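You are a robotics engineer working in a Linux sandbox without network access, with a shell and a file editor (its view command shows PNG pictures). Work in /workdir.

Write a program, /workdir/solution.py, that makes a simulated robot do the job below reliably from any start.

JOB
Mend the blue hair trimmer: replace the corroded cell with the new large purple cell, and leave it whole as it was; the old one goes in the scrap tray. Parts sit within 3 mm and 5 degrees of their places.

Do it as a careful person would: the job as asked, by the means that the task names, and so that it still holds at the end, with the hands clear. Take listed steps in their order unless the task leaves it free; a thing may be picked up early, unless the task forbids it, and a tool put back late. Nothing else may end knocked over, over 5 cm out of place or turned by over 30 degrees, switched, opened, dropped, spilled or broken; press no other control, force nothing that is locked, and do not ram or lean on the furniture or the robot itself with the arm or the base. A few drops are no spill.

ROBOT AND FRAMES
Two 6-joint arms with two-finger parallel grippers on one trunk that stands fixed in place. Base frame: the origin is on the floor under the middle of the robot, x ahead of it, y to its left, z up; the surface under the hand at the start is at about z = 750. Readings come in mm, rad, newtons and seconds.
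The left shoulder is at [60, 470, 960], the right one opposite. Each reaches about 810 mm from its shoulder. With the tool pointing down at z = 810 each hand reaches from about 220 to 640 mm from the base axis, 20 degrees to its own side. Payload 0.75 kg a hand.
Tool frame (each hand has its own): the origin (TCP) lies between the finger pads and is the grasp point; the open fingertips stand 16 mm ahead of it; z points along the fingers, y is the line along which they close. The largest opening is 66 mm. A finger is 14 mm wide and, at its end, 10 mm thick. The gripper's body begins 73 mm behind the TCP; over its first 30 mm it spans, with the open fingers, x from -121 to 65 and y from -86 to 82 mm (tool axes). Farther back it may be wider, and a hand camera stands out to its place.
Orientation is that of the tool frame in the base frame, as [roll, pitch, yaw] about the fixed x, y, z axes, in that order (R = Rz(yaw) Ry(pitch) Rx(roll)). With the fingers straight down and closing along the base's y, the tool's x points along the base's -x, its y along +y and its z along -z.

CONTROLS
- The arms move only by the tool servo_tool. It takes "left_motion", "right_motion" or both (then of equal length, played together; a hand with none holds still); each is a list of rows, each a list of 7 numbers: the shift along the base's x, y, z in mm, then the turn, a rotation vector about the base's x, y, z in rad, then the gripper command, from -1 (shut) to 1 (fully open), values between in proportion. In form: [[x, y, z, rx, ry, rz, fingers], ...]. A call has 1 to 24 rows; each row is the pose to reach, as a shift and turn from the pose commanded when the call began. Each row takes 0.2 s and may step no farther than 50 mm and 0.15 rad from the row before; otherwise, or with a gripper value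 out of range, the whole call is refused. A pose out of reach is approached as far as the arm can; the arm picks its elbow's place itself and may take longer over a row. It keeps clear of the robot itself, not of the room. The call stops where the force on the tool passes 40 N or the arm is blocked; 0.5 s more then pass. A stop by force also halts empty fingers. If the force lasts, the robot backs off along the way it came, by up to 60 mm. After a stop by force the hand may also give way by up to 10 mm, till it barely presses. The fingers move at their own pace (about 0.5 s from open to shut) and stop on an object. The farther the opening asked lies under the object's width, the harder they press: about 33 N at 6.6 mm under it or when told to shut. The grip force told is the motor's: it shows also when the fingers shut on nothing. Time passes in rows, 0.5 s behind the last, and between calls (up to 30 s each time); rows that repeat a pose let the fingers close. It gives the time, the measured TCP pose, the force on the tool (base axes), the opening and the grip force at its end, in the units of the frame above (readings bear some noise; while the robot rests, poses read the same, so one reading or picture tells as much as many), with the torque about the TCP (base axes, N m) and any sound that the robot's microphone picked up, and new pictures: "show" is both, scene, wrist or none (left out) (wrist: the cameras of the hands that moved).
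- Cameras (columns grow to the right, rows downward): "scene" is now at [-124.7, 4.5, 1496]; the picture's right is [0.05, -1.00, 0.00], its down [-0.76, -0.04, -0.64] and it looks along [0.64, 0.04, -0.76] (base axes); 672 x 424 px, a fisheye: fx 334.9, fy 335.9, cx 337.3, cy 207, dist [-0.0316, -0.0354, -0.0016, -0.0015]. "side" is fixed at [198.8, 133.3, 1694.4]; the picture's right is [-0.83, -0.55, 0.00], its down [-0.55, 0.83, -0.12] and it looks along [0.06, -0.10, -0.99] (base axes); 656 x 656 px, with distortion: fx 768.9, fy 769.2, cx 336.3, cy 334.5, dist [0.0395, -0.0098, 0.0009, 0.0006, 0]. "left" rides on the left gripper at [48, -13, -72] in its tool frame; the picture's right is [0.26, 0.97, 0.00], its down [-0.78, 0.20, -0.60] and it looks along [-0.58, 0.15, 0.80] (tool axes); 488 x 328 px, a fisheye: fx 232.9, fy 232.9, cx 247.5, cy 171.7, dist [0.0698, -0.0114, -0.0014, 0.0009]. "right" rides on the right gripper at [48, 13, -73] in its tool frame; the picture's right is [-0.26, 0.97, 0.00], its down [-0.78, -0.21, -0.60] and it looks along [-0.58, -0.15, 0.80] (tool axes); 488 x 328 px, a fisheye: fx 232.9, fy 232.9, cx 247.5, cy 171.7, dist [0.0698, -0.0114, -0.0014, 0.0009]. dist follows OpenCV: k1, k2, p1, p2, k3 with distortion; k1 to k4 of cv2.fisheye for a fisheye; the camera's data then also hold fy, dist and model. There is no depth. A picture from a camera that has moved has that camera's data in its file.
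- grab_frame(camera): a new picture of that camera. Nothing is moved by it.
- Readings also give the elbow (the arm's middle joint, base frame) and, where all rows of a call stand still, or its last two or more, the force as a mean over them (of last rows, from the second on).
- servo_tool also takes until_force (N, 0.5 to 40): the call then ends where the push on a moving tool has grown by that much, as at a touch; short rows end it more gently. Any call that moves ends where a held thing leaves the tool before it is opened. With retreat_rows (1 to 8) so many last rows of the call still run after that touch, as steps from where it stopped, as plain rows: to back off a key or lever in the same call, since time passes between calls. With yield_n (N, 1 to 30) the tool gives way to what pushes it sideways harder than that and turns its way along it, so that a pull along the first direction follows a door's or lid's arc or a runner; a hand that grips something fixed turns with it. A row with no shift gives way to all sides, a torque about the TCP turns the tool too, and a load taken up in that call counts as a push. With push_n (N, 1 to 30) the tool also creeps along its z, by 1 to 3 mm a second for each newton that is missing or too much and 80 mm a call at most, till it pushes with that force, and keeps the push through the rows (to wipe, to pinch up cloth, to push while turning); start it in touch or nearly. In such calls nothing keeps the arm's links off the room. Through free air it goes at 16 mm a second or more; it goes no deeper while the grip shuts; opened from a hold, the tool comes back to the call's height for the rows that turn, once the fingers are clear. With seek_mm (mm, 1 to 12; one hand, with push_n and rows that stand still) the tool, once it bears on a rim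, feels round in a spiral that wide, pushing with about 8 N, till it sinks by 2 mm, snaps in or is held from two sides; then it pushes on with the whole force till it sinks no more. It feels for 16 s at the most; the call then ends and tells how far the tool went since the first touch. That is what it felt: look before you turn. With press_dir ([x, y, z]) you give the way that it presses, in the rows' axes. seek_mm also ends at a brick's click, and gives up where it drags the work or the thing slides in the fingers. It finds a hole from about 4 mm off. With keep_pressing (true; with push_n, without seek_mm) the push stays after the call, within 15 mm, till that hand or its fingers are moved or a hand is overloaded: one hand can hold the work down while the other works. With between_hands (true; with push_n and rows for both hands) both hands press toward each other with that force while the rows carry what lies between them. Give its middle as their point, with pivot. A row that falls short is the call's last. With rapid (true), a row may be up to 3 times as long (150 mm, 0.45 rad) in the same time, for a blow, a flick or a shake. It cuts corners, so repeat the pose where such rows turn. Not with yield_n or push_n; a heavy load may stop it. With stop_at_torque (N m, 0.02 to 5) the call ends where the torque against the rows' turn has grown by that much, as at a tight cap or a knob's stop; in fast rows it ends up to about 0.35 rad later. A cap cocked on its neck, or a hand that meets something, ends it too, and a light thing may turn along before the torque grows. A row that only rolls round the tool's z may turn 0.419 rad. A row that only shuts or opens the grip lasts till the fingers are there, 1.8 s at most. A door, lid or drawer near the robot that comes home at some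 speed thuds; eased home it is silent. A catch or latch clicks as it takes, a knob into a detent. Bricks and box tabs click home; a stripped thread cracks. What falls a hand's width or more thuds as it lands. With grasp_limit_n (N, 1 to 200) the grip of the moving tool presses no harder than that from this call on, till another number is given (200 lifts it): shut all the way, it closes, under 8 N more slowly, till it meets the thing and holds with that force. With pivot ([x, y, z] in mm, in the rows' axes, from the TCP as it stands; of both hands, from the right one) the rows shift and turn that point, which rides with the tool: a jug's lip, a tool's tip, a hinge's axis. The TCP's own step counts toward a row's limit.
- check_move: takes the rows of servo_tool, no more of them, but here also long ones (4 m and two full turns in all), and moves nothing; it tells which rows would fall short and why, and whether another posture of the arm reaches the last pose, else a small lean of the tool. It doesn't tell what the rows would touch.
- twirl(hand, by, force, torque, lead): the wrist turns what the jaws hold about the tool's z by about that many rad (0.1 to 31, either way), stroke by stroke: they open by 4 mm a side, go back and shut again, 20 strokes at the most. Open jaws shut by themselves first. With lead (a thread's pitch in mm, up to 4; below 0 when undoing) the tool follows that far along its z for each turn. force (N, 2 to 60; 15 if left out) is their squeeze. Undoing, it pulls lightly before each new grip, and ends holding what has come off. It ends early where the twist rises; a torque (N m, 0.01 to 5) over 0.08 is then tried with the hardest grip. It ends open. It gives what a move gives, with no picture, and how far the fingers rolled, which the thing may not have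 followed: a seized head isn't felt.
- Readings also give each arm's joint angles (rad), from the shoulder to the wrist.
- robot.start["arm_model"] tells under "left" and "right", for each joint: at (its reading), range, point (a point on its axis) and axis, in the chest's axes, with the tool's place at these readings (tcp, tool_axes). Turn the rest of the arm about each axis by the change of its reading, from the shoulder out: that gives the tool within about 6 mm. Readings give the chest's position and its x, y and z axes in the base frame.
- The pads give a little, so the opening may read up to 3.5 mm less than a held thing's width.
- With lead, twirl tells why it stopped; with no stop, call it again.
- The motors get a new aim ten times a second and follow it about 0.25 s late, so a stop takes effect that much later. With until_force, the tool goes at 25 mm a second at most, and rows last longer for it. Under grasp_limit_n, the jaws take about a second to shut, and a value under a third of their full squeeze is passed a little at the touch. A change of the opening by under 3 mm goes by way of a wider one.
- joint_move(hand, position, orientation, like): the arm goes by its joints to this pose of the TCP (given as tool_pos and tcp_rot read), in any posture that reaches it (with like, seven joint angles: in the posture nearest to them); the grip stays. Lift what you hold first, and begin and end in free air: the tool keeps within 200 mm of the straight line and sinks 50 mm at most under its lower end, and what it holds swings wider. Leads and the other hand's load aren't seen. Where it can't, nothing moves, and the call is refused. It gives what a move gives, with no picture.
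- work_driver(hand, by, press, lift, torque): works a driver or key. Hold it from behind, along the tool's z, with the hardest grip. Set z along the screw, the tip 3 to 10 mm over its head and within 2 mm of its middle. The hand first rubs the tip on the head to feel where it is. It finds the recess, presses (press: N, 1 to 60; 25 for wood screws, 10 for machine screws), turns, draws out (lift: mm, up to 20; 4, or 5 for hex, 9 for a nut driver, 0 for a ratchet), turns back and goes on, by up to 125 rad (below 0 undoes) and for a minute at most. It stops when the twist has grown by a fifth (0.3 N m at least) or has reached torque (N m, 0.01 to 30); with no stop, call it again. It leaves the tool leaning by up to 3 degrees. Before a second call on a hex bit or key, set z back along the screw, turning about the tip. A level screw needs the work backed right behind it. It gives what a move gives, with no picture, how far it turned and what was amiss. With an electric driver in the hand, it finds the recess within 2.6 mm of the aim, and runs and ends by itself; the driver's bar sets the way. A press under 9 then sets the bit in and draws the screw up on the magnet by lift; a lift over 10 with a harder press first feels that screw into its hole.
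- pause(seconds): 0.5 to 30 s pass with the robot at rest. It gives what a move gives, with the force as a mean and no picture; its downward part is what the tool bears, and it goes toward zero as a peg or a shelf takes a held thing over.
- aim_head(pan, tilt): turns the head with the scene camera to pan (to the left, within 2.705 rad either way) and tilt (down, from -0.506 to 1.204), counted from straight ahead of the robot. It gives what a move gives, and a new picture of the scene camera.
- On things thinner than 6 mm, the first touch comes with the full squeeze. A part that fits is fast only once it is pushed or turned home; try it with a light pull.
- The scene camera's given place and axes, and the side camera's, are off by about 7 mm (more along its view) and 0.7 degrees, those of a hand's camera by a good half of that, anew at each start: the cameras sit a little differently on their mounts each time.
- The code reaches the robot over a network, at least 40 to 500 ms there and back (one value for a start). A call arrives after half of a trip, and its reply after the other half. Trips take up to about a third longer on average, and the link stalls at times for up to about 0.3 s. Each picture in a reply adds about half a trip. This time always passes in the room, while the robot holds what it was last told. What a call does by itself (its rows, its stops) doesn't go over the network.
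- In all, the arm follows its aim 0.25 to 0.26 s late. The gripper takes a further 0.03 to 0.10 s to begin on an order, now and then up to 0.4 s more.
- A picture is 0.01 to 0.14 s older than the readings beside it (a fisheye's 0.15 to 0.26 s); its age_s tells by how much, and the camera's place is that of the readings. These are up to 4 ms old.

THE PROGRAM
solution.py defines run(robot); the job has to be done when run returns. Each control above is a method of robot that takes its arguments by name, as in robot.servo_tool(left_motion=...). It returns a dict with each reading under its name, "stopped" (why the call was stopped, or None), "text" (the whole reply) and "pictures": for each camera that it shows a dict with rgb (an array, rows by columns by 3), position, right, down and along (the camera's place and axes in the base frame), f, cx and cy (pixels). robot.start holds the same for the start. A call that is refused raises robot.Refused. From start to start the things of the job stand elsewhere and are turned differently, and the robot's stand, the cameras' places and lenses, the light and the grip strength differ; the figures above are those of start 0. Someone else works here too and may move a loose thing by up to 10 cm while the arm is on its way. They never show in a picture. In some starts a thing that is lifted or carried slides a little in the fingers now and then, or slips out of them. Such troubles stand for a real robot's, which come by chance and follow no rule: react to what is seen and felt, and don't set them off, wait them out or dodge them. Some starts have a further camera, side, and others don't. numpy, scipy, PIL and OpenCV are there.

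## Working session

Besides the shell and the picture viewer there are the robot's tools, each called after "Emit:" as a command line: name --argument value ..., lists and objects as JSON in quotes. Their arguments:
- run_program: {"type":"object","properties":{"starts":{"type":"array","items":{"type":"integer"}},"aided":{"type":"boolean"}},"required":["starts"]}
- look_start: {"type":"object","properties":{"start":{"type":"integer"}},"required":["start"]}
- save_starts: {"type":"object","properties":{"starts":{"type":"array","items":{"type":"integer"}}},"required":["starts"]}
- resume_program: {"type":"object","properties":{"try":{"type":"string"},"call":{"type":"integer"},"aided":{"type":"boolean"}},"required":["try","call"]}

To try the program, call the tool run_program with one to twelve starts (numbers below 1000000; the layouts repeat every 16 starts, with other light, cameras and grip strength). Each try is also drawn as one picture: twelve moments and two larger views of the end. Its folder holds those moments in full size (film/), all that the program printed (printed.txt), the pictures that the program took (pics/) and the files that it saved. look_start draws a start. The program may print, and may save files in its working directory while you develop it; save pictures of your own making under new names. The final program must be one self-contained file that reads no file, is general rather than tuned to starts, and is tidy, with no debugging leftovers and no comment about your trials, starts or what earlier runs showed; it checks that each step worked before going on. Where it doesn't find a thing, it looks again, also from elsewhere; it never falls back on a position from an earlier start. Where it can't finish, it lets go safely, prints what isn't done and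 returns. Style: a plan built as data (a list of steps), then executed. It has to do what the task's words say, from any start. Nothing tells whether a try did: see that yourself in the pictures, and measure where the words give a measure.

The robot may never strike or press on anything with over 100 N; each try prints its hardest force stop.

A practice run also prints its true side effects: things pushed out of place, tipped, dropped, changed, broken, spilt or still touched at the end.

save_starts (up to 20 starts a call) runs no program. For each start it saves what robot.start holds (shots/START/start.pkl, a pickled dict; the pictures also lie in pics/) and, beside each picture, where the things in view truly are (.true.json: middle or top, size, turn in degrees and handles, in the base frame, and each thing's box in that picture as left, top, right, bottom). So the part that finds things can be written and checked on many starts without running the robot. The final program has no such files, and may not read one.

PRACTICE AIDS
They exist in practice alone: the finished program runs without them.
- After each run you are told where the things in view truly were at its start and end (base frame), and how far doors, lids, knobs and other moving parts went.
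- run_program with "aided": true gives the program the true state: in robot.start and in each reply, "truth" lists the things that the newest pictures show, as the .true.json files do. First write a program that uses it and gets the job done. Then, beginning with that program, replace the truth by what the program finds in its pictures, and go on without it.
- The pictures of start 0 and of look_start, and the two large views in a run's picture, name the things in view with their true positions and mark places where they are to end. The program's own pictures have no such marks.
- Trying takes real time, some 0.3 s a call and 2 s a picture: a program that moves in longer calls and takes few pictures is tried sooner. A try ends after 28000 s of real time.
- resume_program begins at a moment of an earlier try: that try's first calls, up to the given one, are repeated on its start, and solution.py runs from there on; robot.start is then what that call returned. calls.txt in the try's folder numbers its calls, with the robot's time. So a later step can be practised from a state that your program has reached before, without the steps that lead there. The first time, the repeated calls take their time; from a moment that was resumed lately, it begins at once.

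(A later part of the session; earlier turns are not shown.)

```bash
cd /workdir && cat src/e_top.py src/f_belief.py src/g_arm.py
```

```text
# ---------------------------------------------------------------- searching the bench from above

MAP_STEP = 2.5
MAP_CORNER = np.array([170.0, -650.0])
MAP_POINTS = MAP_CORNER + MAP_STEP * np.moveaxis(np.mgrid[:220, :520], 0, -1)


def top_view(view, z):
    """Log colours of the level plane at a height, on the map's grid, and where the picture shows it."""
    pixels = view.project(transform(inverse(view.pose), np.dstack([MAP_POINTS, np.full(MAP_POINTS.shape[:2], z)])))
    return np.log(view.sample(view.rgb, pixels) + 8), view.sample(np.float32(view.hidden == 0), pixels) > 0.99


def likeness(colour, logs, shown):
    """How much (0 to 1) each point of a top view has the named colour."""
    red, blue = logs[..., 0] - logs[..., 1], logs[..., 2] - logs[..., 1]
    magenta = np.clip(np.minimum(red, blue) / 0.2, 0, 1)
    bluish = np.clip((blue - red + 0.2) / 0.3, 0, 1)
    measures = {
        "blue": lambda: (blue - red) / 0.3 - magenta,
        "grey": lambda: np.maximum((blue - red + 0.22) / 0.18, magenta),
        "purple": lambda: magenta * bluish,
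        "pink": lambda: magenta * (1.2 - bluish),
        "red": lambda: np.minimum((red - 0.45) / 0.25, (blue + 0.7 * red) / 0.2 - 0.5) - magenta,
        "white": lambda: (logs.min(2) - cv2.blur(logs.min(2), (15, 15))) / 0.3,
    }
    return np.float32(np.clip(measures[colour](), 0, 1) * shown)


def covered(points, first, last, half_width):
    """Which points, given in a thing's frame, lie on a rectangle along its x."""
    return (points[..., 0] >= first) & (points[..., 0] <= last) & (np.abs(points[..., 1]) <= half_width)


def sightings(view, shape, count=3):
    """Where a picture shows a shape's colours, the likeliest first: pairs of poses, one for each way round."""
    colour, first, last, half_width, height = shape.body
    logs, shown = top_view(view, shape.rest_z + height)
    body, half_length = likeness(colour, logs, shown), (last - first) / 2
    size = int(math.hypot(half_length + 15, half_width + 15) / MAP_STEP)
    offsets = MAP_STEP * np.moveaxis(np.mgrid[-size:size + 1, -size:size + 1], 0, -1)
    best, yaws = np.zeros_like(body), np.zeros_like(body)
    for yaw in np.radians(range(0, 180, 5)):
        points = offsets @ rotation(UP * yaw)[:2, :2]
        inner = covered(points, -half_length, half_length, half_width)
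        around = (covered(points, -half_length - 14, half_length + 14, half_width + 14)
                  & ~covered(points, -half_length - 4, half_length + 4, half_width + 4))
        kernel = np.float32(inner / inner.sum() - 1.5 * around / around.sum())
        score = cv2.filter2D(body, -1, kernel, borderType=cv2.BORDER_REPLICATE)
        yaws[score > best] = yaw
        best = np.maximum(best, score)

    def marked(frame):
        local = (MAP_POINTS - frame[:2, 3]) @ frame[:2, :2]
        return likeness(shape.mark[0], logs, shown)[covered(local, *shape.mark[1:])].sum() if shape.mark else 0

    found = []
    while len(found) < count and best.max() > 0.2:
        index = np.unravel_index(best.argmax(), best.shape)
        both = [flat_pose(*MAP_POINTS[index], yaws[index] + turn, shape.rest_z) @ pose((-(first + last) / 2, 0, 0))
                for turn in (0, math.pi)]
        found.append(sorted(both, key=marked, reverse=True))
        best[np.linalg.norm(MAP_POINTS - MAP_POINTS[index], axis=2) < half_length + 20] = 0
    return found


def bare_bench(view):
    """The map's points that show bare bench: large, bright, even areas and the joints between them."""
    logs, shown = top_view(view, BENCH_Z + 4)
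    logs = cv2.GaussianBlur(logs, (0, 0), 0.8)
    slope = np.hypot(*np.gradient(logs, axis=(0, 1))).max(2)
    warm = logs[..., 2] - logs[..., 0] < 0.05
    even = shown & warm & (slope < 0.035) & (logs[..., 1] > np.percentile(logs[shown, 1], 80) - 0.8)
    labels, _ = ndimage.label(ndimage.binary_opening(even, iterations=2))
    largest = np.argsort(-np.bincount(labels.ravel(), minlength=3)[1:])[:2] + 1
    gaps = [ndimage.distance_transform_edt(labels != label) if (labels == label).sum() > 2500
            else np.full(labels.shape, 99.0) for label in largest]
    bare = (np.minimum(*gaps) <= 2) | (gaps[0] + gaps[1] <= 11)
    specks, _ = ndimage.label(~bare)
    return bare | (np.bincount(specks.ravel())[specks] < 40)


def footprint(thing, border):
    low, high = thing.shape.hull.min(0) - border, thing.shape.hull.max(0) + border
    return covered((MAP_POINTS - thing.pose[:2, 3]) @ thing.pose[:2, :2], low[0], high[0], high[1])


class Room:
    """How much bare bench there is round each point, with the given things in the way."""

    def __init__(self, bare, things, taken):
        for point in taken:
            bare = bare & (np.linalg.norm(MAP_POINTS - point, axis=2) > 60)
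        for thing in things:
            bare = bare & ~footprint(thing, 0)
        self.distances = (ndimage.distance_transform_edt(bare) - ndimage.distance_transform_edt(~bare)) * MAP_STEP

    def at(self, points):
        index = np.round((points[..., :2] - MAP_CORNER) / MAP_STEP).astype(int)
        index = np.clip(index, 0, np.array(self.distances.shape) - 1)
        return self.distances[index[..., 0], index[..., 1]]

    def spots(self, shape, near):
        """(cost, pose) of the free places for a shape: roomy ones, and those like the pose `near`, are cheap."""
        low, high = shape.hull.min(0), shape.hull.max(0)
        spine = np.linspace(low[0] + high[1], high[0] - high[1], 7)
        places = near[:2, 3] + lattice((400, 600, 0), (20, 20, 1))[:, :2]
        for turn in np.radians(range(-180, 180, 10)):
            yaw = yaw_of(near) + turn
            gaps = self.at(places[:, None] + spine[:, None] * (math.cos(yaw), math.sin(yaw))).min(1) - high[1]
            costs = (np.linalg.norm(places - near[:2, 3], axis=1) / 120 + abs(turn)
                     + (np.maximum(45 - gaps, 0) / 12) ** 2)
            axes = rotation(UP * yaw)
            for place, cost in zip(places[gaps > 8], costs[gaps > 8]):
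                yield cost, pose((*place, shape.rest_z), axes)


# ---------------------------------------------------------------- where things are

class Thing:
    """A thing of the job. Its pose is None while it is held or sits in the trimmer."""

    def __init__(self, belief, name, shape):
        self.belief, self.name, self.shape = belief, name, shape
        self.states = belief.extend(self, [1] * 6)
        self.pose = None
        self.askew = self.lost = False

    def correct(self, change):
        if self.pose is not None:
            self.pose = moved(self.pose, change)

    def put(self, frame, doubt=15.0):
        """Take the thing to lie at a pose, give or take so many mm; flat on the bench unless it is askew."""
        self.pose = frame if self.askew else flat_pose(*frame[:2, 3], yaw_of(frame), self.shape.rest_z)
        loose = float(self.askew)
        self.belief.forget(self.states, (doubt, doubt, 10 * loose, 0.1 * loose, 0.1 * loose, doubt * 0.005))


class Belief:
    """Kalman filter over the errors of the arms' readings and the poses of the things."""

    def __init__(self):
        self.covariance = np.zeros((0, 0))
        self.owners = []

    def extend(self, owner, spread):
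        self.owners.append(owner)
        first = len(self.covariance)
        self.covariance = linalg.block_diag(self.covariance, np.diag(np.square(spread)))
        return np.arange(first, first + len(spread))

    def forget(self, states, spread):
        self.covariance[states, :] = self.covariance[:, states] = 0
        self.loosen(states, spread)

    def loosen(self, states, spread):
        self.covariance[states, states] += np.square(spread)

    def tilt_doubt(self, owner):
        return math.sqrt(self.covariance[owner.states[3:5], owner.states[3:5]].max())

    def drift(self, arm):
        """The errors change with the arm's posture."""
        change = difference(arm.last_look, arm.read_pose)
        way, angle = norm(change[:3]), min(norm(change[3:]), 1.5)
        self.loosen(arm.states, [0.3 + 0.008 * way + 5 * angle] * 3 + [0.002 + 4e-5 * way + 0.025 * angle] * 3)
        arm.last_look = arm.read_pose

    def update(self, arm, thing, found, information):
        """Take in a pose at which an arm's camera has found a thing."""
        axes = linalg.block_diag(found[:3, :3], found[:3, :3])
        noise = np.linalg.inv(information / 2 + np.diag([1e-4] * 3 + [1.0] * 3))
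        noise += np.diag(np.square(thing.shape.doubt))
        noise = axes @ noise @ axes.T
        slopes = np.zeros((6, len(self.covariance)))
        slopes[:, arm.states] = -np.eye(6)
        slopes[:3, arm.states[3:]] = np.cross(np.eye(3), found[:3, 3] - arm.pose[:3, 3])
        slopes[:, thing.states] = np.eye(6)
        miss = difference(thing.pose, found)
        for states, spread in ((thing.states, (10, 10, 0, 0, 0, 0.1)), (arm.states, [5] * 3 + [0.03] * 3),
                               (None, None)):
            weight = np.linalg.inv(slopes @ self.covariance @ slopes.T + noise)
            if states is None or miss @ weight @ miss < 14:
                break
            self.loosen(states, spread)
        gain = self.covariance @ slopes.T @ weight
        self.covariance -= gain @ slopes @ self.covariance
        self.covariance = (self.covariance + self.covariance.T) / 2
        change = gain @ miss
        for owner in self.owners:
            owner.correct(change[owner.states])


# ---------------------------------------------------------------- arms

# Joint friction and sag: how far the command leads a joint (rad) when it moves one way or the other.
LEAD_RISING = np.array([0.001, -0.005, 0.001, 0.005, 0.002, 0.001])
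LEAD_FALLING = np.array([-0.001, -0.035, -0.014, -0.003, -0.005, -0.001])
JOINT_STIFFNESS = np.array([34.0, 205.0, 175.0, 8.0, 29.0, 8.0])
FULL_OPENING = 66.0
MAX_ROWS = 24


class Arm:
    """One arm. Poses are true ones: the readings, corrected by what its camera has seen."""

    def __init__(self, rig, side):
        self.rig, self.side = rig, side
        self.kinematics = Kinematics(rig.reply, side)
        self.command = self.read_pose
        self.opening = FULL_OPENING
        self.offset, self.turn = np.zeros(3), np.eye(3)
        self.states = rig.belief.extend(self, [5] * 3 + [0.04] * 3)
        self.last_look = self.read_pose

    def reading(self, name):
        return self.rig.reply[f"{self.side}_{name}"]

    @property
    def read_pose(self):
        return pose(self.reading("tool_pos"), Rotation.from_euler("xyz", self.reading("tcp_rot")).as_matrix())

    @property
    def pose(self):
        read = self.read_pose
        return pose(read[:3, 3] + self.offset, self.turn @ read[:3, :3])

    @property
    def width(self):
        return self.reading("width")

    def correct(self, change):
        self.offset, self.turn = self.offset + change[:3], rotation(change[3:]) @ self.turn

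    def as_read(self, frame):
        return pose(frame[:3, 3] - self.offset, self.turn.T @ frame[:3, :3])

    def margin(self, frame):
        return self.kinematics.margin(self.as_read(frame))

    def send(self, commands):
        """Play commanded poses."""
        fingers = float(np.clip(2 * self.opening / FULL_OPENING - 1, -1, 1))
        for first in range(0, len(commands), MAX_ROWS):
            part = commands[first:first + MAX_ROWS]
            rows = [[*map(float, difference(self.command, frame)), fingers] for frame in part]
            reply = self.rig.call("servo_tool", **{self.side + "_motion": rows})
            self.command = part[-1]
            if reply["stopped"] or "out of reach" in reply["text"]:
                for arm in self.rig.hands if reply["stopped"] else [self]:
                    arm.command = arm.read_pose
                raise Failure(reply["stopped"] or f"the {self.side} arm fell short")

    def lead(self):
        """How far the command is ahead of each joint now."""
        return self.kinematics.joints(self.command) - self.kinematics.joints(self.read_pose)

    def follow(self, path):
        """Pass through poses, commanding each joint ahead by what its friction takes."""
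        before, lead = self.kinematics.joints(self.read_pose), self.lead()
        commands = [self.command]
        for frame in path:
            q = self.kinematics.joints(self.as_read(frame))
            rising, falling = q - before > 0.002, q - before < -0.002
            lead = np.where(rising, LEAD_RISING, np.where(falling, LEAD_FALLING, lead))
            before = np.where(rising | falling, q, before)
            change = difference(commands[-1], self.kinematics.forward(q + lead))
            count = math.ceil(max(norm(change[:3]) / 45, norm(change[3:]) / 0.14, 1))
            commands += [moved(commands[-1], change * (i + 1) / count) for i in range(count)]
        self.send(commands[1:] + commands[-1:])

    def line(self, target, step=20.0):
        start = self.pose
        change = difference(start, target)
        count = math.ceil(max(norm(change[:3]) / step, norm(change[3:]) / 0.07, 1))
        self.follow([moved(start, change * (i + 1) / count) for i in range(count)])

    def swing(self, target):
        """Long move by the joints, in an arch over the straight line."""
        start = self.pose
        first, last = (self.kinematics.joints(self.as_read(frame)) for frame in (start, target))
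        arch = min(0.3 * norm(target[:3, 3] - start[:3, 3]), 50)
        path = [start]
        for share in np.linspace(0, 1, 201):
            read = self.kinematics.forward(first + (last - first) * share)
            frame = pose(read[:3, 3] + self.offset, self.turn @ read[:3, :3])
            height = start[2, 3] + (target[2, 3] - start[2, 3]) * share + 4 * arch * share * (1 - share)
            lifted = raised(frame, max(height - frame[2, 3], 0))
            frame = lifted if self.margin(lifted) > 0 else frame
            change = difference(path[-1], frame)
            if norm(change[:3]) > 24 or norm(change[3:]) > 0.1 or share == 1:
                path.append(frame)
        self.follow(path[1:])

    def level_path(self, start, end):
        """A path that keeps a held thing level, or None if the arm can't follow any."""
        return next((path for path in level_paths(start, end) if min(map(self.margin, path)) > 0), None)

    def settle(self, target):
        """Creep onto a pose that is already near: a joint that has stuck short is led a little more."""
        for _ in range(4):
            miss = difference(self.pose, target)
            if norm(miss[:3]) < 0.7 and norm(miss[3:]) < 0.009:
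                return
            q, lead = self.kinematics.joints(self.as_read(target)), self.lead()
            way = q - self.kinematics.joints(self.read_pose)
            lead = np.where(way > 0.001, np.maximum(lead, LEAD_RISING - 0.002),
                            np.where(way < -0.001, np.minimum(lead, LEAD_FALLING + 0.002), lead))
            self.send([self.kinematics.forward(q + lead)] * 2)

    def wind_to(self, q):
        start = self.kinematics.joints(self.command)
        self.send([self.kinematics.forward(start + (q - start) * share) for share in (0.33, 0.67, 1, 1)])

    def press(self, force):
        """Press down harder by so many newtons, by winding up each joint by its share."""
        torques = self.kinematics.torques(self.kinematics.joints(self.read_pose), -UP * force)
        self.wind_to(self.kinematics.joints(self.command) + torques / JOINT_STIFFNESS)

    def relax(self):
        """Stay in place and stop pressing."""
        self.wind_to(self.kinematics.joints(self.read_pose) + (LEAD_RISING + LEAD_FALLING) / 2)

    def grip(self, opening):
        if opening != self.opening:
            self.opening = opening
            self.send([self.command] * 3)

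    def jump(self, target):
        """Move by joint_move, which also makes the commanded pose known."""
        read = self.as_read(target)
        self.rig.call("joint_move", hand=self.side, position=read[:3, 3].tolist(),
                      orientation=Rotation.from_matrix(read[:3, :3]).as_euler("xyz").tolist())
        self.command = read
```

```bash
cd /workdir && cat src/h_hand.py src/i_plan.py
```

```text
# ---------------------------------------------------------------- hands

# frame: the tool's pose in the thing's frame; opening: before closing; width: as read when holding;
# cost: how much less it is liked; roll: by how much a cell is taken askew about its own axis.
Grasp = namedtuple("Grasp", "frame opening width cost roll", defaults=(0.0, 0.0))
HOVER = 80.0
CARRY_HEIGHT = 45.0


class Hand(Arm):
    """An arm with its camera and with what it holds."""

    def __init__(self, rig, side):
        super().__init__(rig, side)
        self.given_mount = inverse(self.read_pose) @ View(rig.reply["pictures"][side]).pose
        self.mount, self.mount_samples = self.given_mount, []
        self.load = self.held = None
        outward = 1 if side == "left" else -1
        self.rest = tool_pose((270, 400 * outward, 960), -0.4 * outward)
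        self.parked = False

    def send(self, commands):
        self.parked = False
        super().send(commands)

    def look(self, at_load=False):
        """A picture from the hand, with the camera's corrected pose and with what is in the way masked."""
        view = self.rig.picture(self.side)
        if self.width > 60 and len(self.mount_samples) < 7:
            self.measure_mount(view)
        view.pose = self.pose @ self.mount
        for hand in self.rig.hands:
            if apart(self.pose, hand.pose)[0] < 200:
                for finger in finger_solids(hand.width):
                    view.hide(finger, hand.pose)
        if self.load and not at_load:
            view.hide(Solid(self.load.shape.hull), self.pose @ self.held)
        return view

    def measure_mount(self, view):
        """Where the camera really sits, from where it sees the fingertips."""
        result = best_fit(view, finger_edges(self.width), inverse(self.given_mount),
                          (4, 4, 4, 0.003, 0.003, 0.003), lattice((12, 9, 12), (1.5, 1.5, 1.5)))
        if result.share > 0.7:
            self.mount_samples.append(difference(self.given_mount, inverse(result.seen)))
            self.mount = moved(self.given_mount, np.median(self.mount_samples, axis=0))

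    def match(self, view, thing, frame):
        """Fit a thing's shape to a picture near a pose."""
        tilt = self.rig.belief.tilt_doubt(self) + 0.015 + 0.1 * thing.askew
        roll = tilt if thing.shape.doubt[3] < 1 else 0.001
        return best_fit(view, thing.shape.edges, inverse(view.pose) @ frame, (20, 20, 8, roll, tilt, 0.1),
                        lattice((20, 20, 18 if thing.askew else 6), (2, 2, 6)), np.radians([-7, -3.5, 0, 3.5, 7]))

    def find(self, thing, view=None):
        """Look for a thing where it was, then all over the picture. Finding it also corrects the readings."""
        view = view or self.look()
        self.rig.belief.drift(self)
        best = self.match(view, thing, thing.pose)
        if best.share < 0.8:
            for both in sightings(view, thing.shape, 2):
                for frame in both:
                    result = self.match(view, thing, frame)
                    best = result if result.share > best.share + 0.05 else best
        self.rig.note(self, view, thing, best)
        if best.share < 0.6:
            return False
        found = view.pose @ best.seen
        distance, turn = apart(thing.pose, found)
        perched = found[2, 3] - thing.pose[2, 3] > 11 and thing.shape.mark and not thing.askew
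        if distance > 30 or turn > 0.25 or perched:
            thing.askew = thing.askew or perched
            thing.put(found)
        thing.lost = False
        self.rig.belief.update(self, thing, found, best.information)
        return True

    def track(self, thing, tolerance, sure=True):
        """See that a thing still lies within so many mm of where it was taken to be."""
        before = thing.pose
        if not self.find(thing) and sure:
            thing.lost = True
            raise Failure(f"the {thing.name} isn't where it was")
        distance, turn = apart(before, thing.pose)
        if distance > tolerance or turn > 0.35:
            raise Moved(f"the {thing.name} lies elsewhere")

    def check_load(self):
        """Measure how the held thing sits in the fingers."""
        view = self.look(at_load=True)
        roll = 0.03 if self.load.shape.doubt[3] < 1 else 0.001
        result = best_fit(view, self.load.shape.edges, inverse(self.mount) @ self.held,
                          (10, 2, 6, roll, 0.15, 0.03), lattice((14, 2, 8), (2, 2, 2)))
        self.rig.note(self, view, self.load, result)
        if result.share < 0.5:
            raise Failure(f"the {self.load.name} doesn't sit in the fingers as it should")
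        self.held = self.mount @ result.seen

    def hover(self, target):
        """Go, open, from anywhere to a pose over the bench."""
        self.rise()
        self.grip(FULL_OPENING)
        self.swing(target)

    def rise(self):
        """Get clear of the things on the bench: straight up, then back along the fingers."""
        lacking = BENCH_Z + 52 - self.pose[2, 3]
        if lacking > 3:
            self.line(raised(self.pose, lacking), step=8)
        lacking = BENCH_Z + 90 - self.pose[2, 3]
        if lacking > 10 and self.margin(backed(self.pose, lacking + 10)) > 0:
            self.line(backed(self.pose, lacking + 10))

    def park(self):
        if not self.parked:
            if self.pose[2, 3] < BENCH_Z + 140:
                self.hover(self.rest)
            self.jump(self.rest)
            self.parked = True

    def take(self, thing, grasp):
        """Close the fingers on a thing, looking at it all the way down."""
        frame = pose(axes=rotation((grasp.roll, 0, 0))) @ grasp.frame
        self.hover(backed(thing.pose @ frame, HOVER))
        self.track(thing, 35)
        self.grip(grasp.opening)
        self.line(raised(thing.pose @ frame, 30))
        self.track(thing, 15)
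        self.line(raised(thing.pose @ frame, 24))
        self.settle(raised(thing.pose @ frame, 22))
        self.line(thing.pose @ frame, step=6)
        self.track(thing, 8, sure=False)
        self.settle(thing.pose @ frame)
        self.rig.tell(self, "at grasp", thing.pose @ frame)
        if abs(self.pose[2, 3] - (thing.pose @ frame)[2, 3]) > 3:
            raise Failure(f"the fingers don't get round the {thing.name}")
        self.grip(0)
        self.rig.tell(self, "gripped", thing.pose @ frame)
        if abs(self.width - grasp.width) > 2.5:
            raise Failure(f"the fingers didn't close on the {thing.name}")
        thing.put(thing.pose, 2)

    def adopt(self, thing, held):
        """From now on a thing goes with the fingers."""
        self.load, self.held, thing.pose = thing, held, None

    def pick_up(self, thing, grasp):
        self.take(thing, grasp)
        self.adopt(thing, inverse(grasp.frame))
        self.line(raised(self.pose, CARRY_HEIGHT), step=10)
        self.check_load()

    def carry(self, place):
        """Take the held thing to a pose, keeping it level."""
        path = self.level_path(self.pose, place @ inverse(self.held))
        if path is None:
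            raise Failure(f"the {self.load.name} can't be carried there")
        self.follow(path)

    def sight(self, target, places):
        """Carry the held thing to places in the frame of another thing, and see from there where that lies."""
        for _ in range(3):
            before, seen = target.pose, False
            for place in places:
                if self.margin(target.pose @ place @ inverse(self.held)) > 0.01:
                    self.carry(target.pose @ place)
                    seen |= self.find(target)
                if apart(before, target.pose)[0] > 30:
                    break
            else:
                if seen:
                    return
                break
        target.lost = True
        raise Failure(f"the {target.name} isn't where it was")

    def lower(self, place, heights, give):
        """Let the held thing down by steps until it falls behind by so many mm; gives its height over a pose."""
        target = place @ inverse(self.held)
        for height in heights:
            self.line(raised(target, height), step=8)
            self.rig.tell(self, f"lower {height}", target)
            if self.pose[2, 3] - target[2, 3] - height > give:
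                break
        return self.pose[2, 3] - target[2, 3]

    def let_go(self, clearance=12.0):
        """Stop pressing, open by so many mm, and rise."""
        self.load = None
        self.relax()
        self.grip(min(max(self.opening, self.width + clearance), FULL_OPENING))
        self.rise()

    def put_down(self, place, askew=False):
        """Set the held thing down at a pose, and see it lie there."""
        thing = self.load
        self.carry(raised(place, CARRY_HEIGHT))
        self.check_load()
        if self.lower(place, (14, 7, 3, -1, -5, -9, -13), 3) > 11:
            self.line(raised(place @ inverse(self.held), CARRY_HEIGHT))
            self.rig.taken.append(place[:2, 3])
            raise Failure(f"something is in the way of the {thing.name}")
        thing.askew = askew
        thing.put(place, 5)
        self.let_go()
        self.track(thing, 50)


class Rig:
    """The robot, its latest readings and the sounds that it has heard."""

    def __init__(self, robot):
        self.robot = robot
        self.reply = robot.start
        self.sounds = ""
        self.taken = []
        self.belief = Belief()
        self.hands = [Hand(self, "left"), Hand(self, "right")]

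    def call(self, name, **arguments):
        self.reply = getattr(self.robot, name)(**arguments)
        self.sounds += str(self.reply.get("heard", ""))
        return self.reply

    def picture(self, camera):
        return View(self.robot.grab_frame(camera=camera)["pictures"][camera])

    def note(self, *details):
        pass

    def tell(self, *details):
        pass


# ---------------------------------------------------------------- choosing hands, grasps and places

# The left hand holds the trimmer down while the right one pulls.
NOSE_HOLD = Grasp(tool_pose((-78, 0, 22), math.pi, 0.5), FULL_OPENING, 41.5)
COVER_PULL = Grasp(tool_pose((-14, 0, 30.5), 0, 0.5), FULL_OPENING, 45)
SIDE_HOLD = Grasp(tool_pose((-22, 0, 18.5), math.pi, 0.58), FULL_OPENING, 45)
CELL_PULL = Grasp(fingertips_at((43, 0, 7), 0, 0.25), 19, 16.4)

LEANS = [(heading, lean, 4 * abs(lean - 0.25)) for heading in (0, math.pi) for lean in (0, 0.25, 0.45)]
TRIMMER_GRASPS = [Grasp(fingertips_at((x, 0, 4.5), heading, lean), FULL_OPENING, 45, cost + abs(x - 5) / 15)
                  for x in (-20, 5, 30) for heading, lean, cost in LEANS]
COVER_GRASPS = [Grasp(fingertips_at((x, 0, 16), heading, lean), FULL_OPENING, 45, cost + abs(x - 12) / 15)
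                for x in (-12, 12, 36) for heading, lean, cost in LEANS]
CELL_GRASPS = [Grasp(fingertips_at((-9.5, 0, -4), heading, lean), 32, 16.4, cost + 15 * abs(roll), roll)
               for roll in (0, -0.2, 0.2) for heading, lean, cost in LEANS]

# How a part goes into the trimmer: its seat, the trimmer's shape with and without it, the grasps for holding
# the trimmer, for pulling the part off and for picking it up loose, the forces (N) for holding and for pushing
# it home, how far (mm) the fingers may open there, and where to hold the part to see past it.
Fitting = namedtuple("Fitting", "seat fitted bare hold pull grasps hold_force push_force clearance lookout")
COVER_FITTING = Fitting(pose(), CLOSED, LOADED, NOSE_HOLD, COVER_PULL, COVER_GRASPS, 8, 12, 12, (0, 50, 32))
CELL_FITTING = Fitting(CELL_SEAT, LOADED, EMPTY, SIDE_HOLD, CELL_PULL, CELL_GRASPS, 15, 20, 3.5, (0, 26, 26))

Transfer = namedtuple("Transfer", "cost hand grasp goal")


def strain(hand, tool, least_margin=0.03):
    """The cost of working at a tool pose close to the arm's limits."""
    margin = hand.margin(tool)
    if margin > least_margin:
        margin = min(margin, hand.margin(raised(tool, CARRY_HEIGHT)), hand.margin(backed(tool, HOVER)))
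    return (max(0.25 - margin, 0) / 0.08) ** 2 if margin > least_margin else math.inf


def crowding(tool, opening, room):
    """The cost of having the fingers or the gripper's body close to other things."""
    parts = transform(tool, [(3, opening / 2 + 6, 12), (3, -opening / 2 - 6, 12), (-115, 0, -80)])
    lacking = np.clip(16 - room.at(parts), 0, 30) * (parts[:, 2] - BENCH_Z < (25, 25, 35))
    return np.square(lacking / (8, 8, 20)).sum()


def cheapest_transfer(starts, goals, extra=lambda goal: 0.0):
    """The cheapest way to take a thing from one of (cost, hand, grasp, tool pose) to one of (cost, pose).

    `extra` is a further cost of a goal that takes longer to work out.
    """
    best = Transfer(math.inf, None, None, None)
    starts = sorted(starts, key=lambda start: start[0])
    for goal_cost, goal in sorted(goals, key=lambda goal: goal[0]):
        if goal_cost + starts[0][0] >= best.cost:
            break
        goal_cost += extra(goal)
        for start_cost, hand, grasp, tool in starts:
            if goal_cost + start_cost >= best.cost:
                break
            cost = goal_cost + start_cost + strain(hand, goal @ grasp.frame)
            if cost < best.cost and hand.level_path(raised(tool, CARRY_HEIGHT),
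                                                    raised(goal @ grasp.frame, CARRY_HEIGHT)):
                best = Transfer(cost, hand, grasp, goal)
    return best


def ways_to_take(hands, frame, grasps, room):
    """(cost, hand, grasp, tool pose) for a thing that lies at a pose."""
    for grasp in grasps:
        tool = frame @ pose(axes=rotation((grasp.roll, 0, 0))) @ grasp.frame
        for hand in hands:
            yield grasp.cost + strain(hand, tool) + crowding(tool, grasp.opening, room), hand, grasp, tool


def way_held(hand):
    """The like for what a hand holds already."""
    return [(0.0, hand, Grasp(inverse(hand.held), hand.width + 12, hand.width), raised(hand.pose, -CARRY_HEIGHT))]
```

```bash
cd /workdir && cat src/j_job.py dev.py
```

```text
# ---------------------------------------------------------------- the job

HEAD_AIMS = [(0.1, 0.95), (0.55, 0.9), (-0.45, 0.9)]
ATTEMPTS = 7


class Part(Thing):
    """A thing that has a seat in the trimmer."""

    def __init__(self, belief, name, shape, fitting, seated):
        super().__init__(belief, name, shape)
        self.fitting, self.seated = fitting, seated


class Job:
    def __init__(self, robot):
        self.rig = Rig(robot)
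        self.hands = self.left, self.right = self.rig.hands
        belief = self.rig.belief
        self.trimmer = Thing(belief, "trimmer", CLOSED)
        self.tray = Thing(belief, "scrap tray", scrap_tray())
        self.cover = Part(belief, "cover", loose_cover(), COVER_FITTING, True)
        self.old_cell = Part(belief, "corroded cell", loose_cell("pink"), CELL_FITTING, True)
        self.new_cell = Part(belief, "new cell", loose_cell("purple"), CELL_FITTING, False)
        self.things = [self.trimmer, self.tray, self.cover, self.old_cell, self.new_cell]
        self.head_error = np.zeros(3)
        self.bare = self.home = None

    # ---- finding things

    def head_view(self, pan, tilt):
        self.park()
        self.rig.call("aim_head", pan=pan, tilt=tilt)
        view = self.rig.picture("scene")
        view.pose = shifted(view.pose, self.head_error)
        return view

    def viewpoints(self):
        """Pictures of the bench from the head, then from the hands held high over it."""
        for pan, tilt in HEAD_AIMS:
            yield self.head_view(pan, tilt)
        for hand, outward in zip(self.hands, (1, -1)):
            for x, y in ((300, 120), (300, 340), (470, 340), (420, 160)):
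                self.work_with(hand).hover(tool_pose((x, y * outward, BENCH_Z + 190), 0, 0.3))
                yield hand.look()

    def examine(self, thing):
        """Look at a thing from close above; False if it isn't there."""
        options = [(hand, tool_pose((*thing.pose[:2, 3], BENCH_Z + 105), yaw_of(thing.pose) + heading, lean))
                   for hand in self.hands for heading in np.radians([0, 90, 180, 270]) for lean in (0.3, 0.6)]
        hand, tool = max(options, key=lambda option: min(option[0].margin(option[1]), 0.3)
                         - apart(option[0].pose, option[1])[0] / 5000)
        if hand.margin(tool) < 0:
            return False
        self.work_with(hand).hover(tool)
        return hand.find(thing)

    def hunt(self, thing, views):
        """Follow up what the pictures show of a thing, until a hand's camera has it."""
        for view in views:
            for frame, _ in sightings(view, thing.shape):
                if self.within_reach(frame):
                    thing.put(frame)
                    if self.examine(thing):
                        return
        thing.lost = True
        raise Failure(f"the {thing.name} is nowhere to be seen")

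    def within_reach(self, frame):
        return any(norm(frame[:2, 3] - hand.kinematics.shoulder[:2]) < 700 for hand in self.hands)

    def need(self, *things):
        """Find those of the things that have been lost."""
        for thing in things:
            if thing.lost:
                if thing.pose is None or not self.examine(thing):
                    self.hunt(thing, self.viewpoints())
                if isinstance(thing, Part):
                    self.see_if_seated(thing)

    def see_if_seated(self, part):
        miss = inverse(self.trimmer.pose @ part.fitting.seat) @ part.pose
        if norm(miss[:2, 3]) < 5 and miss[2, 3] < 8 and miss[0, 0] > 0.995:
            part.seated, part.pose, self.trimmer.shape = True, None, part.fitting.fitted

    def room(self, without=None):
        things = [thing for thing in self.things if thing is not without and thing.pose is not None]
        return Room(self.bare, things, self.rig.taken)

    # ---- moving things

    def park(self):
        for hand in self.hands:
            hand.park()

    def work_with(self, hand):
        """Get the other hand out of the way."""
        self.hands[hand is self.left].park()
        return hand

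    def pick_up_for(self, thing, grasps, goals, extra=lambda goal: 0.0):
        """Pick a thing up so that it can be put at one of the goals; if no hand can do both, hand it on."""
        room = self.room(thing)
        transfer = cheapest_transfer(ways_to_take(self.hands, thing.pose, grasps, room), goals, extra)
        if transfer.hand is None and len(goals) < 20:
            def onward(spot):
                return cheapest_transfer(ways_to_take(self.hands, spot, grasps, room), goals).cost
            self.move(thing, grasps, list(room.spots(thing.shape, goals[0][1]))[::7], onward)
            transfer = cheapest_transfer(ways_to_take(self.hands, thing.pose, grasps, room), goals)
        if transfer.hand is None:
            raise Failure(f"no hand can move the {thing.name} as is needed")
        self.rig.tell(transfer.hand, "plan", transfer)
        self.work_with(transfer.hand).pick_up(thing, transfer.grasp)
        return transfer

    def move(self, thing, grasps, goals, extra=lambda goal: 0.0):
        transfer = self.pick_up_for(thing, grasps, goals, extra)
        transfer.hand.put_down(transfer.goal)

    def onward(self, hand, goals):
        """The best of the goals for what a hand holds."""
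        transfer = cheapest_transfer(way_held(hand), goals)
        if transfer.hand is None:
            raise Failure(f"the {hand.side} hand can't take the {hand.load.name} where it has to go")
        self.rig.tell(hand, "plan", transfer)
        return transfer

    def set_aside(self, hand):
        """Put what a hand holds on a free part of the bench."""
        hand.put_down(self.onward(hand, self.room().spots(hand.load.shape, hand.pose @ hand.held)).goal)

    def bring_within_reach(self):
        """Lay the trimmer where both hands can work on it, unless it lies so already."""
        room = self.room(self.trimmer)
        grasps = [(self.left, NOSE_HOLD), (self.right, COVER_PULL), (self.left, SIDE_HOLD), (self.right, CELL_PULL)]

        def awkwardness(frame, least_margin=0.08):
            total = 0.0
            for hand, grasp in grasps if self.cover.seated else grasps[2:]:
                if total < math.inf:
                    tool = frame @ grasp.frame
                    total += strain(hand, tool, least_margin) + crowding(tool, grasp.opening, room)
            return total

        if awkwardness(self.trimmer.pose, 0.04) > 25:
            self.move(self.trimmer, TRIMMER_GRASPS, list(room.spots(CLOSED, self.trimmer.pose)), awkwardness)

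    def pull_off(self, part):
        """The left hand holds the trimmer down; the right one pulls a part off it and keeps it."""
        fitting = part.fitting
        self.bring_within_reach()
        self.work_with(self.left).take(self.trimmer, fitting.hold)
        self.right.take(self.trimmer, fitting.pull)
        self.left.press(fitting.hold_force)
        start = self.right.pose
        self.right.adopt(part, inverse(fitting.pull.frame) @ fitting.seat)
        part.seated, self.trimmer.shape = False, fitting.bare
        for height in (5, 10, 16, CARRY_HEIGHT):
            self.right.line(raised(start, height), step=8)
            self.rig.tell(self.right, f"pull {height}", start)
        self.left.let_go()
        self.left.park()
        self.right.check_load()

    def fetch(self, part, goals):
        """Get a part into a hand, off the trimmer or from where it lies. `goals` gives where it may go."""
        if not part.seated:
            return self.pick_up_for(part, part.fitting.grasps, goals())
        self.pull_off(part)
        return self.onward(self.right, goals())

    def snap_in(self, hand, seat, most_force):
        """Push the held part into its seat; False if it doesn't snap in."""
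        target = seat @ inverse(hand.held)
        self.rig.sounds = ""
        hand.line(raised(target, 18))
        hand.settle(raised(target, 16))
        if hand.lower(seat, (12, 9, 6, 3, 0), 6) < 9:
            for force in range(4, most_force + 1, 4):
                snapped = "snap" in self.rig.sounds
                hand.press(4)
                self.rig.tell(hand, f"press {force}", target)
                if snapped:
                    break
        if "snap" in self.rig.sounds:
            return True
        hand.relax()
        hand.line(raised(target, 30), step=8)
        return False

    def install(self, part):
        """Snap a part into the trimmer, and see that it sits there."""
        fitting = part.fitting
        self.need(part, self.trimmer)
        hand = self.fetch(part, lambda: [(0, self.trimmer.pose @ fitting.seat)]).hand
        lookouts = [shifted(fitting.seat, np.multiply(fitting.lookout, (1, side, 1))) for side in (1, -1)]
        lookouts.sort(key=lambda place: apart(self.trimmer.pose @ place, hand.pose)[0])
        hand.carry(raised(self.trimmer.pose @ fitting.seat, CARRY_HEIGHT))
        for aside in (0, 1.5, -1.5):
            hand.sight(self.trimmer, lookouts)
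            hand.carry(raised(self.trimmer.pose @ fitting.seat, 24))
            hand.check_load()
            if self.snap_in(hand, self.trimmer.pose @ shifted(fitting.seat, (aside, 0, 0)), fitting.push_force):
                part.seated, self.trimmer.shape = True, fitting.fitted
                hand.let_go(fitting.clearance)
                self.trimmer.put(self.trimmer.pose, 5)
                return hand.track(self.trimmer, 50)
        raise Failure(f"the {part.name} doesn't snap in")

    # ---- steps

    def survey(self):
        view = self.head_view(*HEAD_AIMS[0])
        self.hunt(self.trimmer, itertools.chain([view], self.viewpoints()))
        for frame, _ in sightings(view, CLOSED):
            if apart(frame, self.trimmer.pose)[0] < 35:
                self.head_error += self.trimmer.pose[:3, 3] - frame[:3, 3]
                view.pose = shifted(view.pose, self.trimmer.pose[:3, 3] - frame[:3, 3])
        self.bare = bare_bench(view)
        for thing in (self.new_cell, self.tray):
            seen = sightings(view, thing.shape, 1)
            if seen:
                thing.put(seen[0][0])
            else:
                self.hunt(thing, self.viewpoints())
        for thing in (self.trimmer, self.new_cell, self.tray):
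            self.bare |= footprint(thing, 15)
        self.home = self.trimmer.pose

    def take_cover_off(self):
        cover = self.cover
        self.need(cover, self.trimmer)
        if cover.seated or (footprint(cover, 15) & footprint(self.trimmer, 0)).any():
            transfer = self.fetch(cover, lambda: list(self.room(cover).spots(cover.shape, self.trimmer.pose)))
            transfer.hand.put_down(transfer.goal)

    def scrapped(self):
        if self.old_cell.pose is None:
            return False
        place = inverse(self.tray.pose) @ self.old_cell.pose
        return covered(place[:3, 3], -50, 50, 38) and place[2, 3] < 24

    def scrap_old_cell(self):
        self.need(self.old_cell, self.tray, self.trimmer)
        if self.scrapped():
            return
        places = [(abs(math.sin(yaw)) * 3, flat_pose(0, 0, yaw, 13)) for yaw in np.radians(range(0, 360, 20))]
        transfer = self.fetch(self.old_cell, lambda: [(cost, self.tray.pose @ place) for cost, place in places])
        place = inverse(self.tray.pose) @ transfer.goal
        transfer.hand.sight(self.tray, [raised(place, CARRY_HEIGHT + 10)])
        transfer.hand.put_down(self.tray.pose @ place, askew=True)
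        if not self.scrapped():
            raise Failure("the corroded cell missed the scrap tray")

    def fit_new_cell(self):
        self.install(self.new_cell)

    def put_cover_on(self):
        self.install(self.cover)

    def put_trimmer_back(self):
        self.need(self.trimmer)
        distance, turn = apart(self.home, self.trimmer.pose)
        if distance > 20 or turn > 0.17:
            self.move(self.trimmer, TRIMMER_GRASPS, [(0, self.home)])

    # ---- trouble

    def clear_hands(self):
        """Set down what is still held, let go and park."""
        for hand in self.hands:
            if hand.load and hand.width < 10:
                thing, place = hand.load, hand.pose @ hand.held
                thing.askew = thing.lost = True
                thing.put(flat_pose(*place[:2, 3], yaw_of(place), thing.shape.rest_z + 6))
                hand.load = None
            if not hand.load and not hand.parked:
                hand.let_go(3.5)
                hand.park()
        for hand in self.hands:
            if hand.load:
                hand.relax()
                hand.rise()
                self.set_aside(hand)
        self.park()

    def attempt(self, step):
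        """Do a step, recovering from trouble and trying again; False if it can't be done."""
        for attempt in range(ATTEMPTS):
            try:
                if attempt:
                    self.clear_hands()
                step(self)
                return True
            except (Failure, self.rig.robot.Refused) as failure:
                print(f"Trouble: {failure}")
        return False


PLAN = [
    ("find the trimmer, the new cell and the scrap tray", Job.survey),
    ("take the cover off", Job.take_cover_off),
    ("put the corroded cell in the scrap tray", Job.scrap_old_cell),
    ("fit the new cell", Job.fit_new_cell),
    ("put the cover back on", Job.put_cover_on),
    ("put the trimmer back where it lay", Job.put_trimmer_back),
    ("take the hands clear", Job.park),
]


def run(robot):
    job = Job(robot)
    for index, (name, step) in enumerate(PLAN):
        if not job.attempt(step):
            job.attempt(Job.clear_hands)
            print("Not done: " + "; ".join(name for name, _ in PLAN[index:]))
            return
    print("Done: the trimmer has its new cell and is closed; the corroded cell is in the scrap tray.")
import glob,pickle,sys,os,traceback,time
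for _f in sorted(glob.glob('/workdir/src/*.py')): exec(compile(open(_f).read(),_f,'exec'),globals())
job_run=run
np.set_printoptions(precision=1,suppress=True,linewidth=190)
def _slim(r):
    if not r.get('pictures'): return r
    return {**r,'pictures':{c:{**p,'rgb':p['rgb'].astype(np.uint8)} for c,p in r['pictures'].items()}}
class Proxy:
    def __init__(s,r): s._r=r; s.start=r.start; s.Refused=r.Refused; s.log=[]; s.last=r.start
    def __getattr__(s,n):
        def f(**k):
            r=getattr(s._r,n)(**k); s.log.append((n,k,r))
            if 't' in r: s.last=r
            if r.get('heard') or r.get('stopped') or 'out of reach' in r['text']:
                print(f'[{len(s.log)}] !! t={r.get("t")}',[x for x in r['text'].split('\n') if not x.startswith(('left_','right_','t:','chest','head')) and 'joints allow' not in x])
            return r
        return f
    def truth(s,name):
        for r in [l[2] for l in s.log[::-1]]+[s.start]:
            for t in r.get('truth') or []:
                if t['name']==name and 'centre' in t: return t
def tell(rig,arm,tag='',target=None):
    r=rig.reply; n=len(rig.robot.log)
    if tag=='plan':
        g=target.grasp; print(f"[{n}] plan {arm.side[0]} cost {target.cost:.1f} grasp {g.frame[:3,3]} axis {g.frame[:3,2]*10} roll {g.roll} goal {target.goal[:3,3]} {np.degrees(yaw_of(target.goal)):.0f}"); return
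    e=difference(target,arm.pose); T=getattr(rig,'frame',None)
    ax=rotation(UP*(yaw_of(target)+math.pi))
    print(f"[{n}] {tag} {arm.side[0]} t={r['t']} e={e[:3]@ax} {np.degrees(e[3:])@ax} F={np.array(arm.reading('force'))@ax} w={arm.width} m={arm.margin(arm.pose):.2f}")
Rig.tell=tell
def harness(fn):
    def run(robot):
        px=Proxy(robot); old=sys.stdout; sys.stdout=open('out.txt','w',buffering=1); err=None; t0=time.time()
        try: fn(px)
        except Exception: err=traceback.format_exc(); print(err)
        print('END calls',len(px.log),'t',px.last['t'],'real',round(time.time()-t0),'cpu',round(time.process_time()))
        sys.stdout=old
        pickle.dump((px.start,px.log),open('log.pkl','wb')); pickle.dump(NOTES,open('notes.pkl','wb'))
        L=open('out.txt').read().split('\n')
        print('\n'.join(l[:150] for l in L if l.startswith(('Trouble','Done','Not done','END'))))
        if err: print(err[-700:])
    return run
def overlay(v,feats,seen,s=2,im=None,gamma=0.6):
    if im is None: im=cv2.resize((255*(v.rgb/255)**gamma).astype(np.uint8),None,fx=s,fy=s,interpolation=cv2.INTER_CUBIC)
    P,N,T=edge_points(v,feats,seen)
    if len(P)==0: return im
    px=v.project(transform(seen,P)); o,w=match_edges(v,px,N,T,2.5)
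    for p,oo,ww in zip(px,o,w):
        q=np.round(((p+.5)*s-.5)).astype(int); im[max(q[1],0):q[1]+2,max(q[0],0):q[0]+2]=(0,255,0) if ww>.2 and abs(oo)<1.2 else (255,0,0)
    return im
NOTES=[]
def shape_name(t): return 'closed' if t.shape is CLOSED else 'loaded' if t.shape is LOADED else 'empty' if t.shape is EMPTY else t.name.split()[0]
def _note(rig,arm,view,thing,res):
    seen,share,count=res[:3]; nm=shape_name(thing)
    n=len(rig.robot.log); f=view.pose@seen
    if thing is arm.load:
        d=difference(np.eye(4),inverse(arm.held)@arm.mount@seen); print(f'[{n}] held {arm.side[0]} {nm} {share:.2f}/{count} d={d[:3]} {np.degrees(d[3:])} w={arm.width}')
    else:
        d=difference(np.eye(4),inverse(thing.pose)@f); print(f'[{n}] see {arm.side[0]} {nm} {share:.2f}/{count} at {f[:3,3]} {np.degrees(yaw_of(f)):.1f} d={d[:3]} {np.degrees(d[3:])} err={arm.offset} {np.degrees(rotation_vector(arm.turn))}')
    os.makedirs('ov',exist_ok=True); cv2.imwrite(f'ov/{n:03d}_{nm}.jpg',overlay(view,thing.shape.edges,seen)[...,::-1])
    NOTES.append(dict(n=n,hand=arm.side,name=nm,seen=seen,share=share,count=count,mount=arm.mount,vp=view.pose,hidden=np.packbits(view.hidden>0),held=thing is arm.load,prior=thing.pose))
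Rig.note=_note
_attempt=Job.attempt
def attempt(job,step):
    robot=job.rig.robot; job.rig.robot=None; n=len(robot.log)
    shp=job.trimmer.shape; job.trimmer.shape=shape_name(job.trimmer)
    pickle.dump(job,open(f'ck_{step.__name__}.pkl','wb')); job.rig.robot=robot; job.trimmer.shape=shp
    print(f'STEP {step.__name__} log {n} t {job.rig.reply["t"]}')
    return _attempt(job,step)
Job.attempt=attempt
def resume(px,path,stepname):
    job=pickle.load(open(f'/workdir/runs/{path}/ck_{stepname}.pkl','rb')); job.rig.robot=px; job.rig.reply={**job.rig.reply,**px.start}
    job.trimmer.shape={'closed':CLOSED,'loaded':LOADED,'empty':EMPTY}[job.trimmer.shape]
    names=[s.__name__ for _,s in PLAN]
    for name,step in PLAN[names.index(stepname):]:
        if not job.attempt(step): job.attempt(Job.clear_hands); print('Not done',name); return
    print('Done')
```

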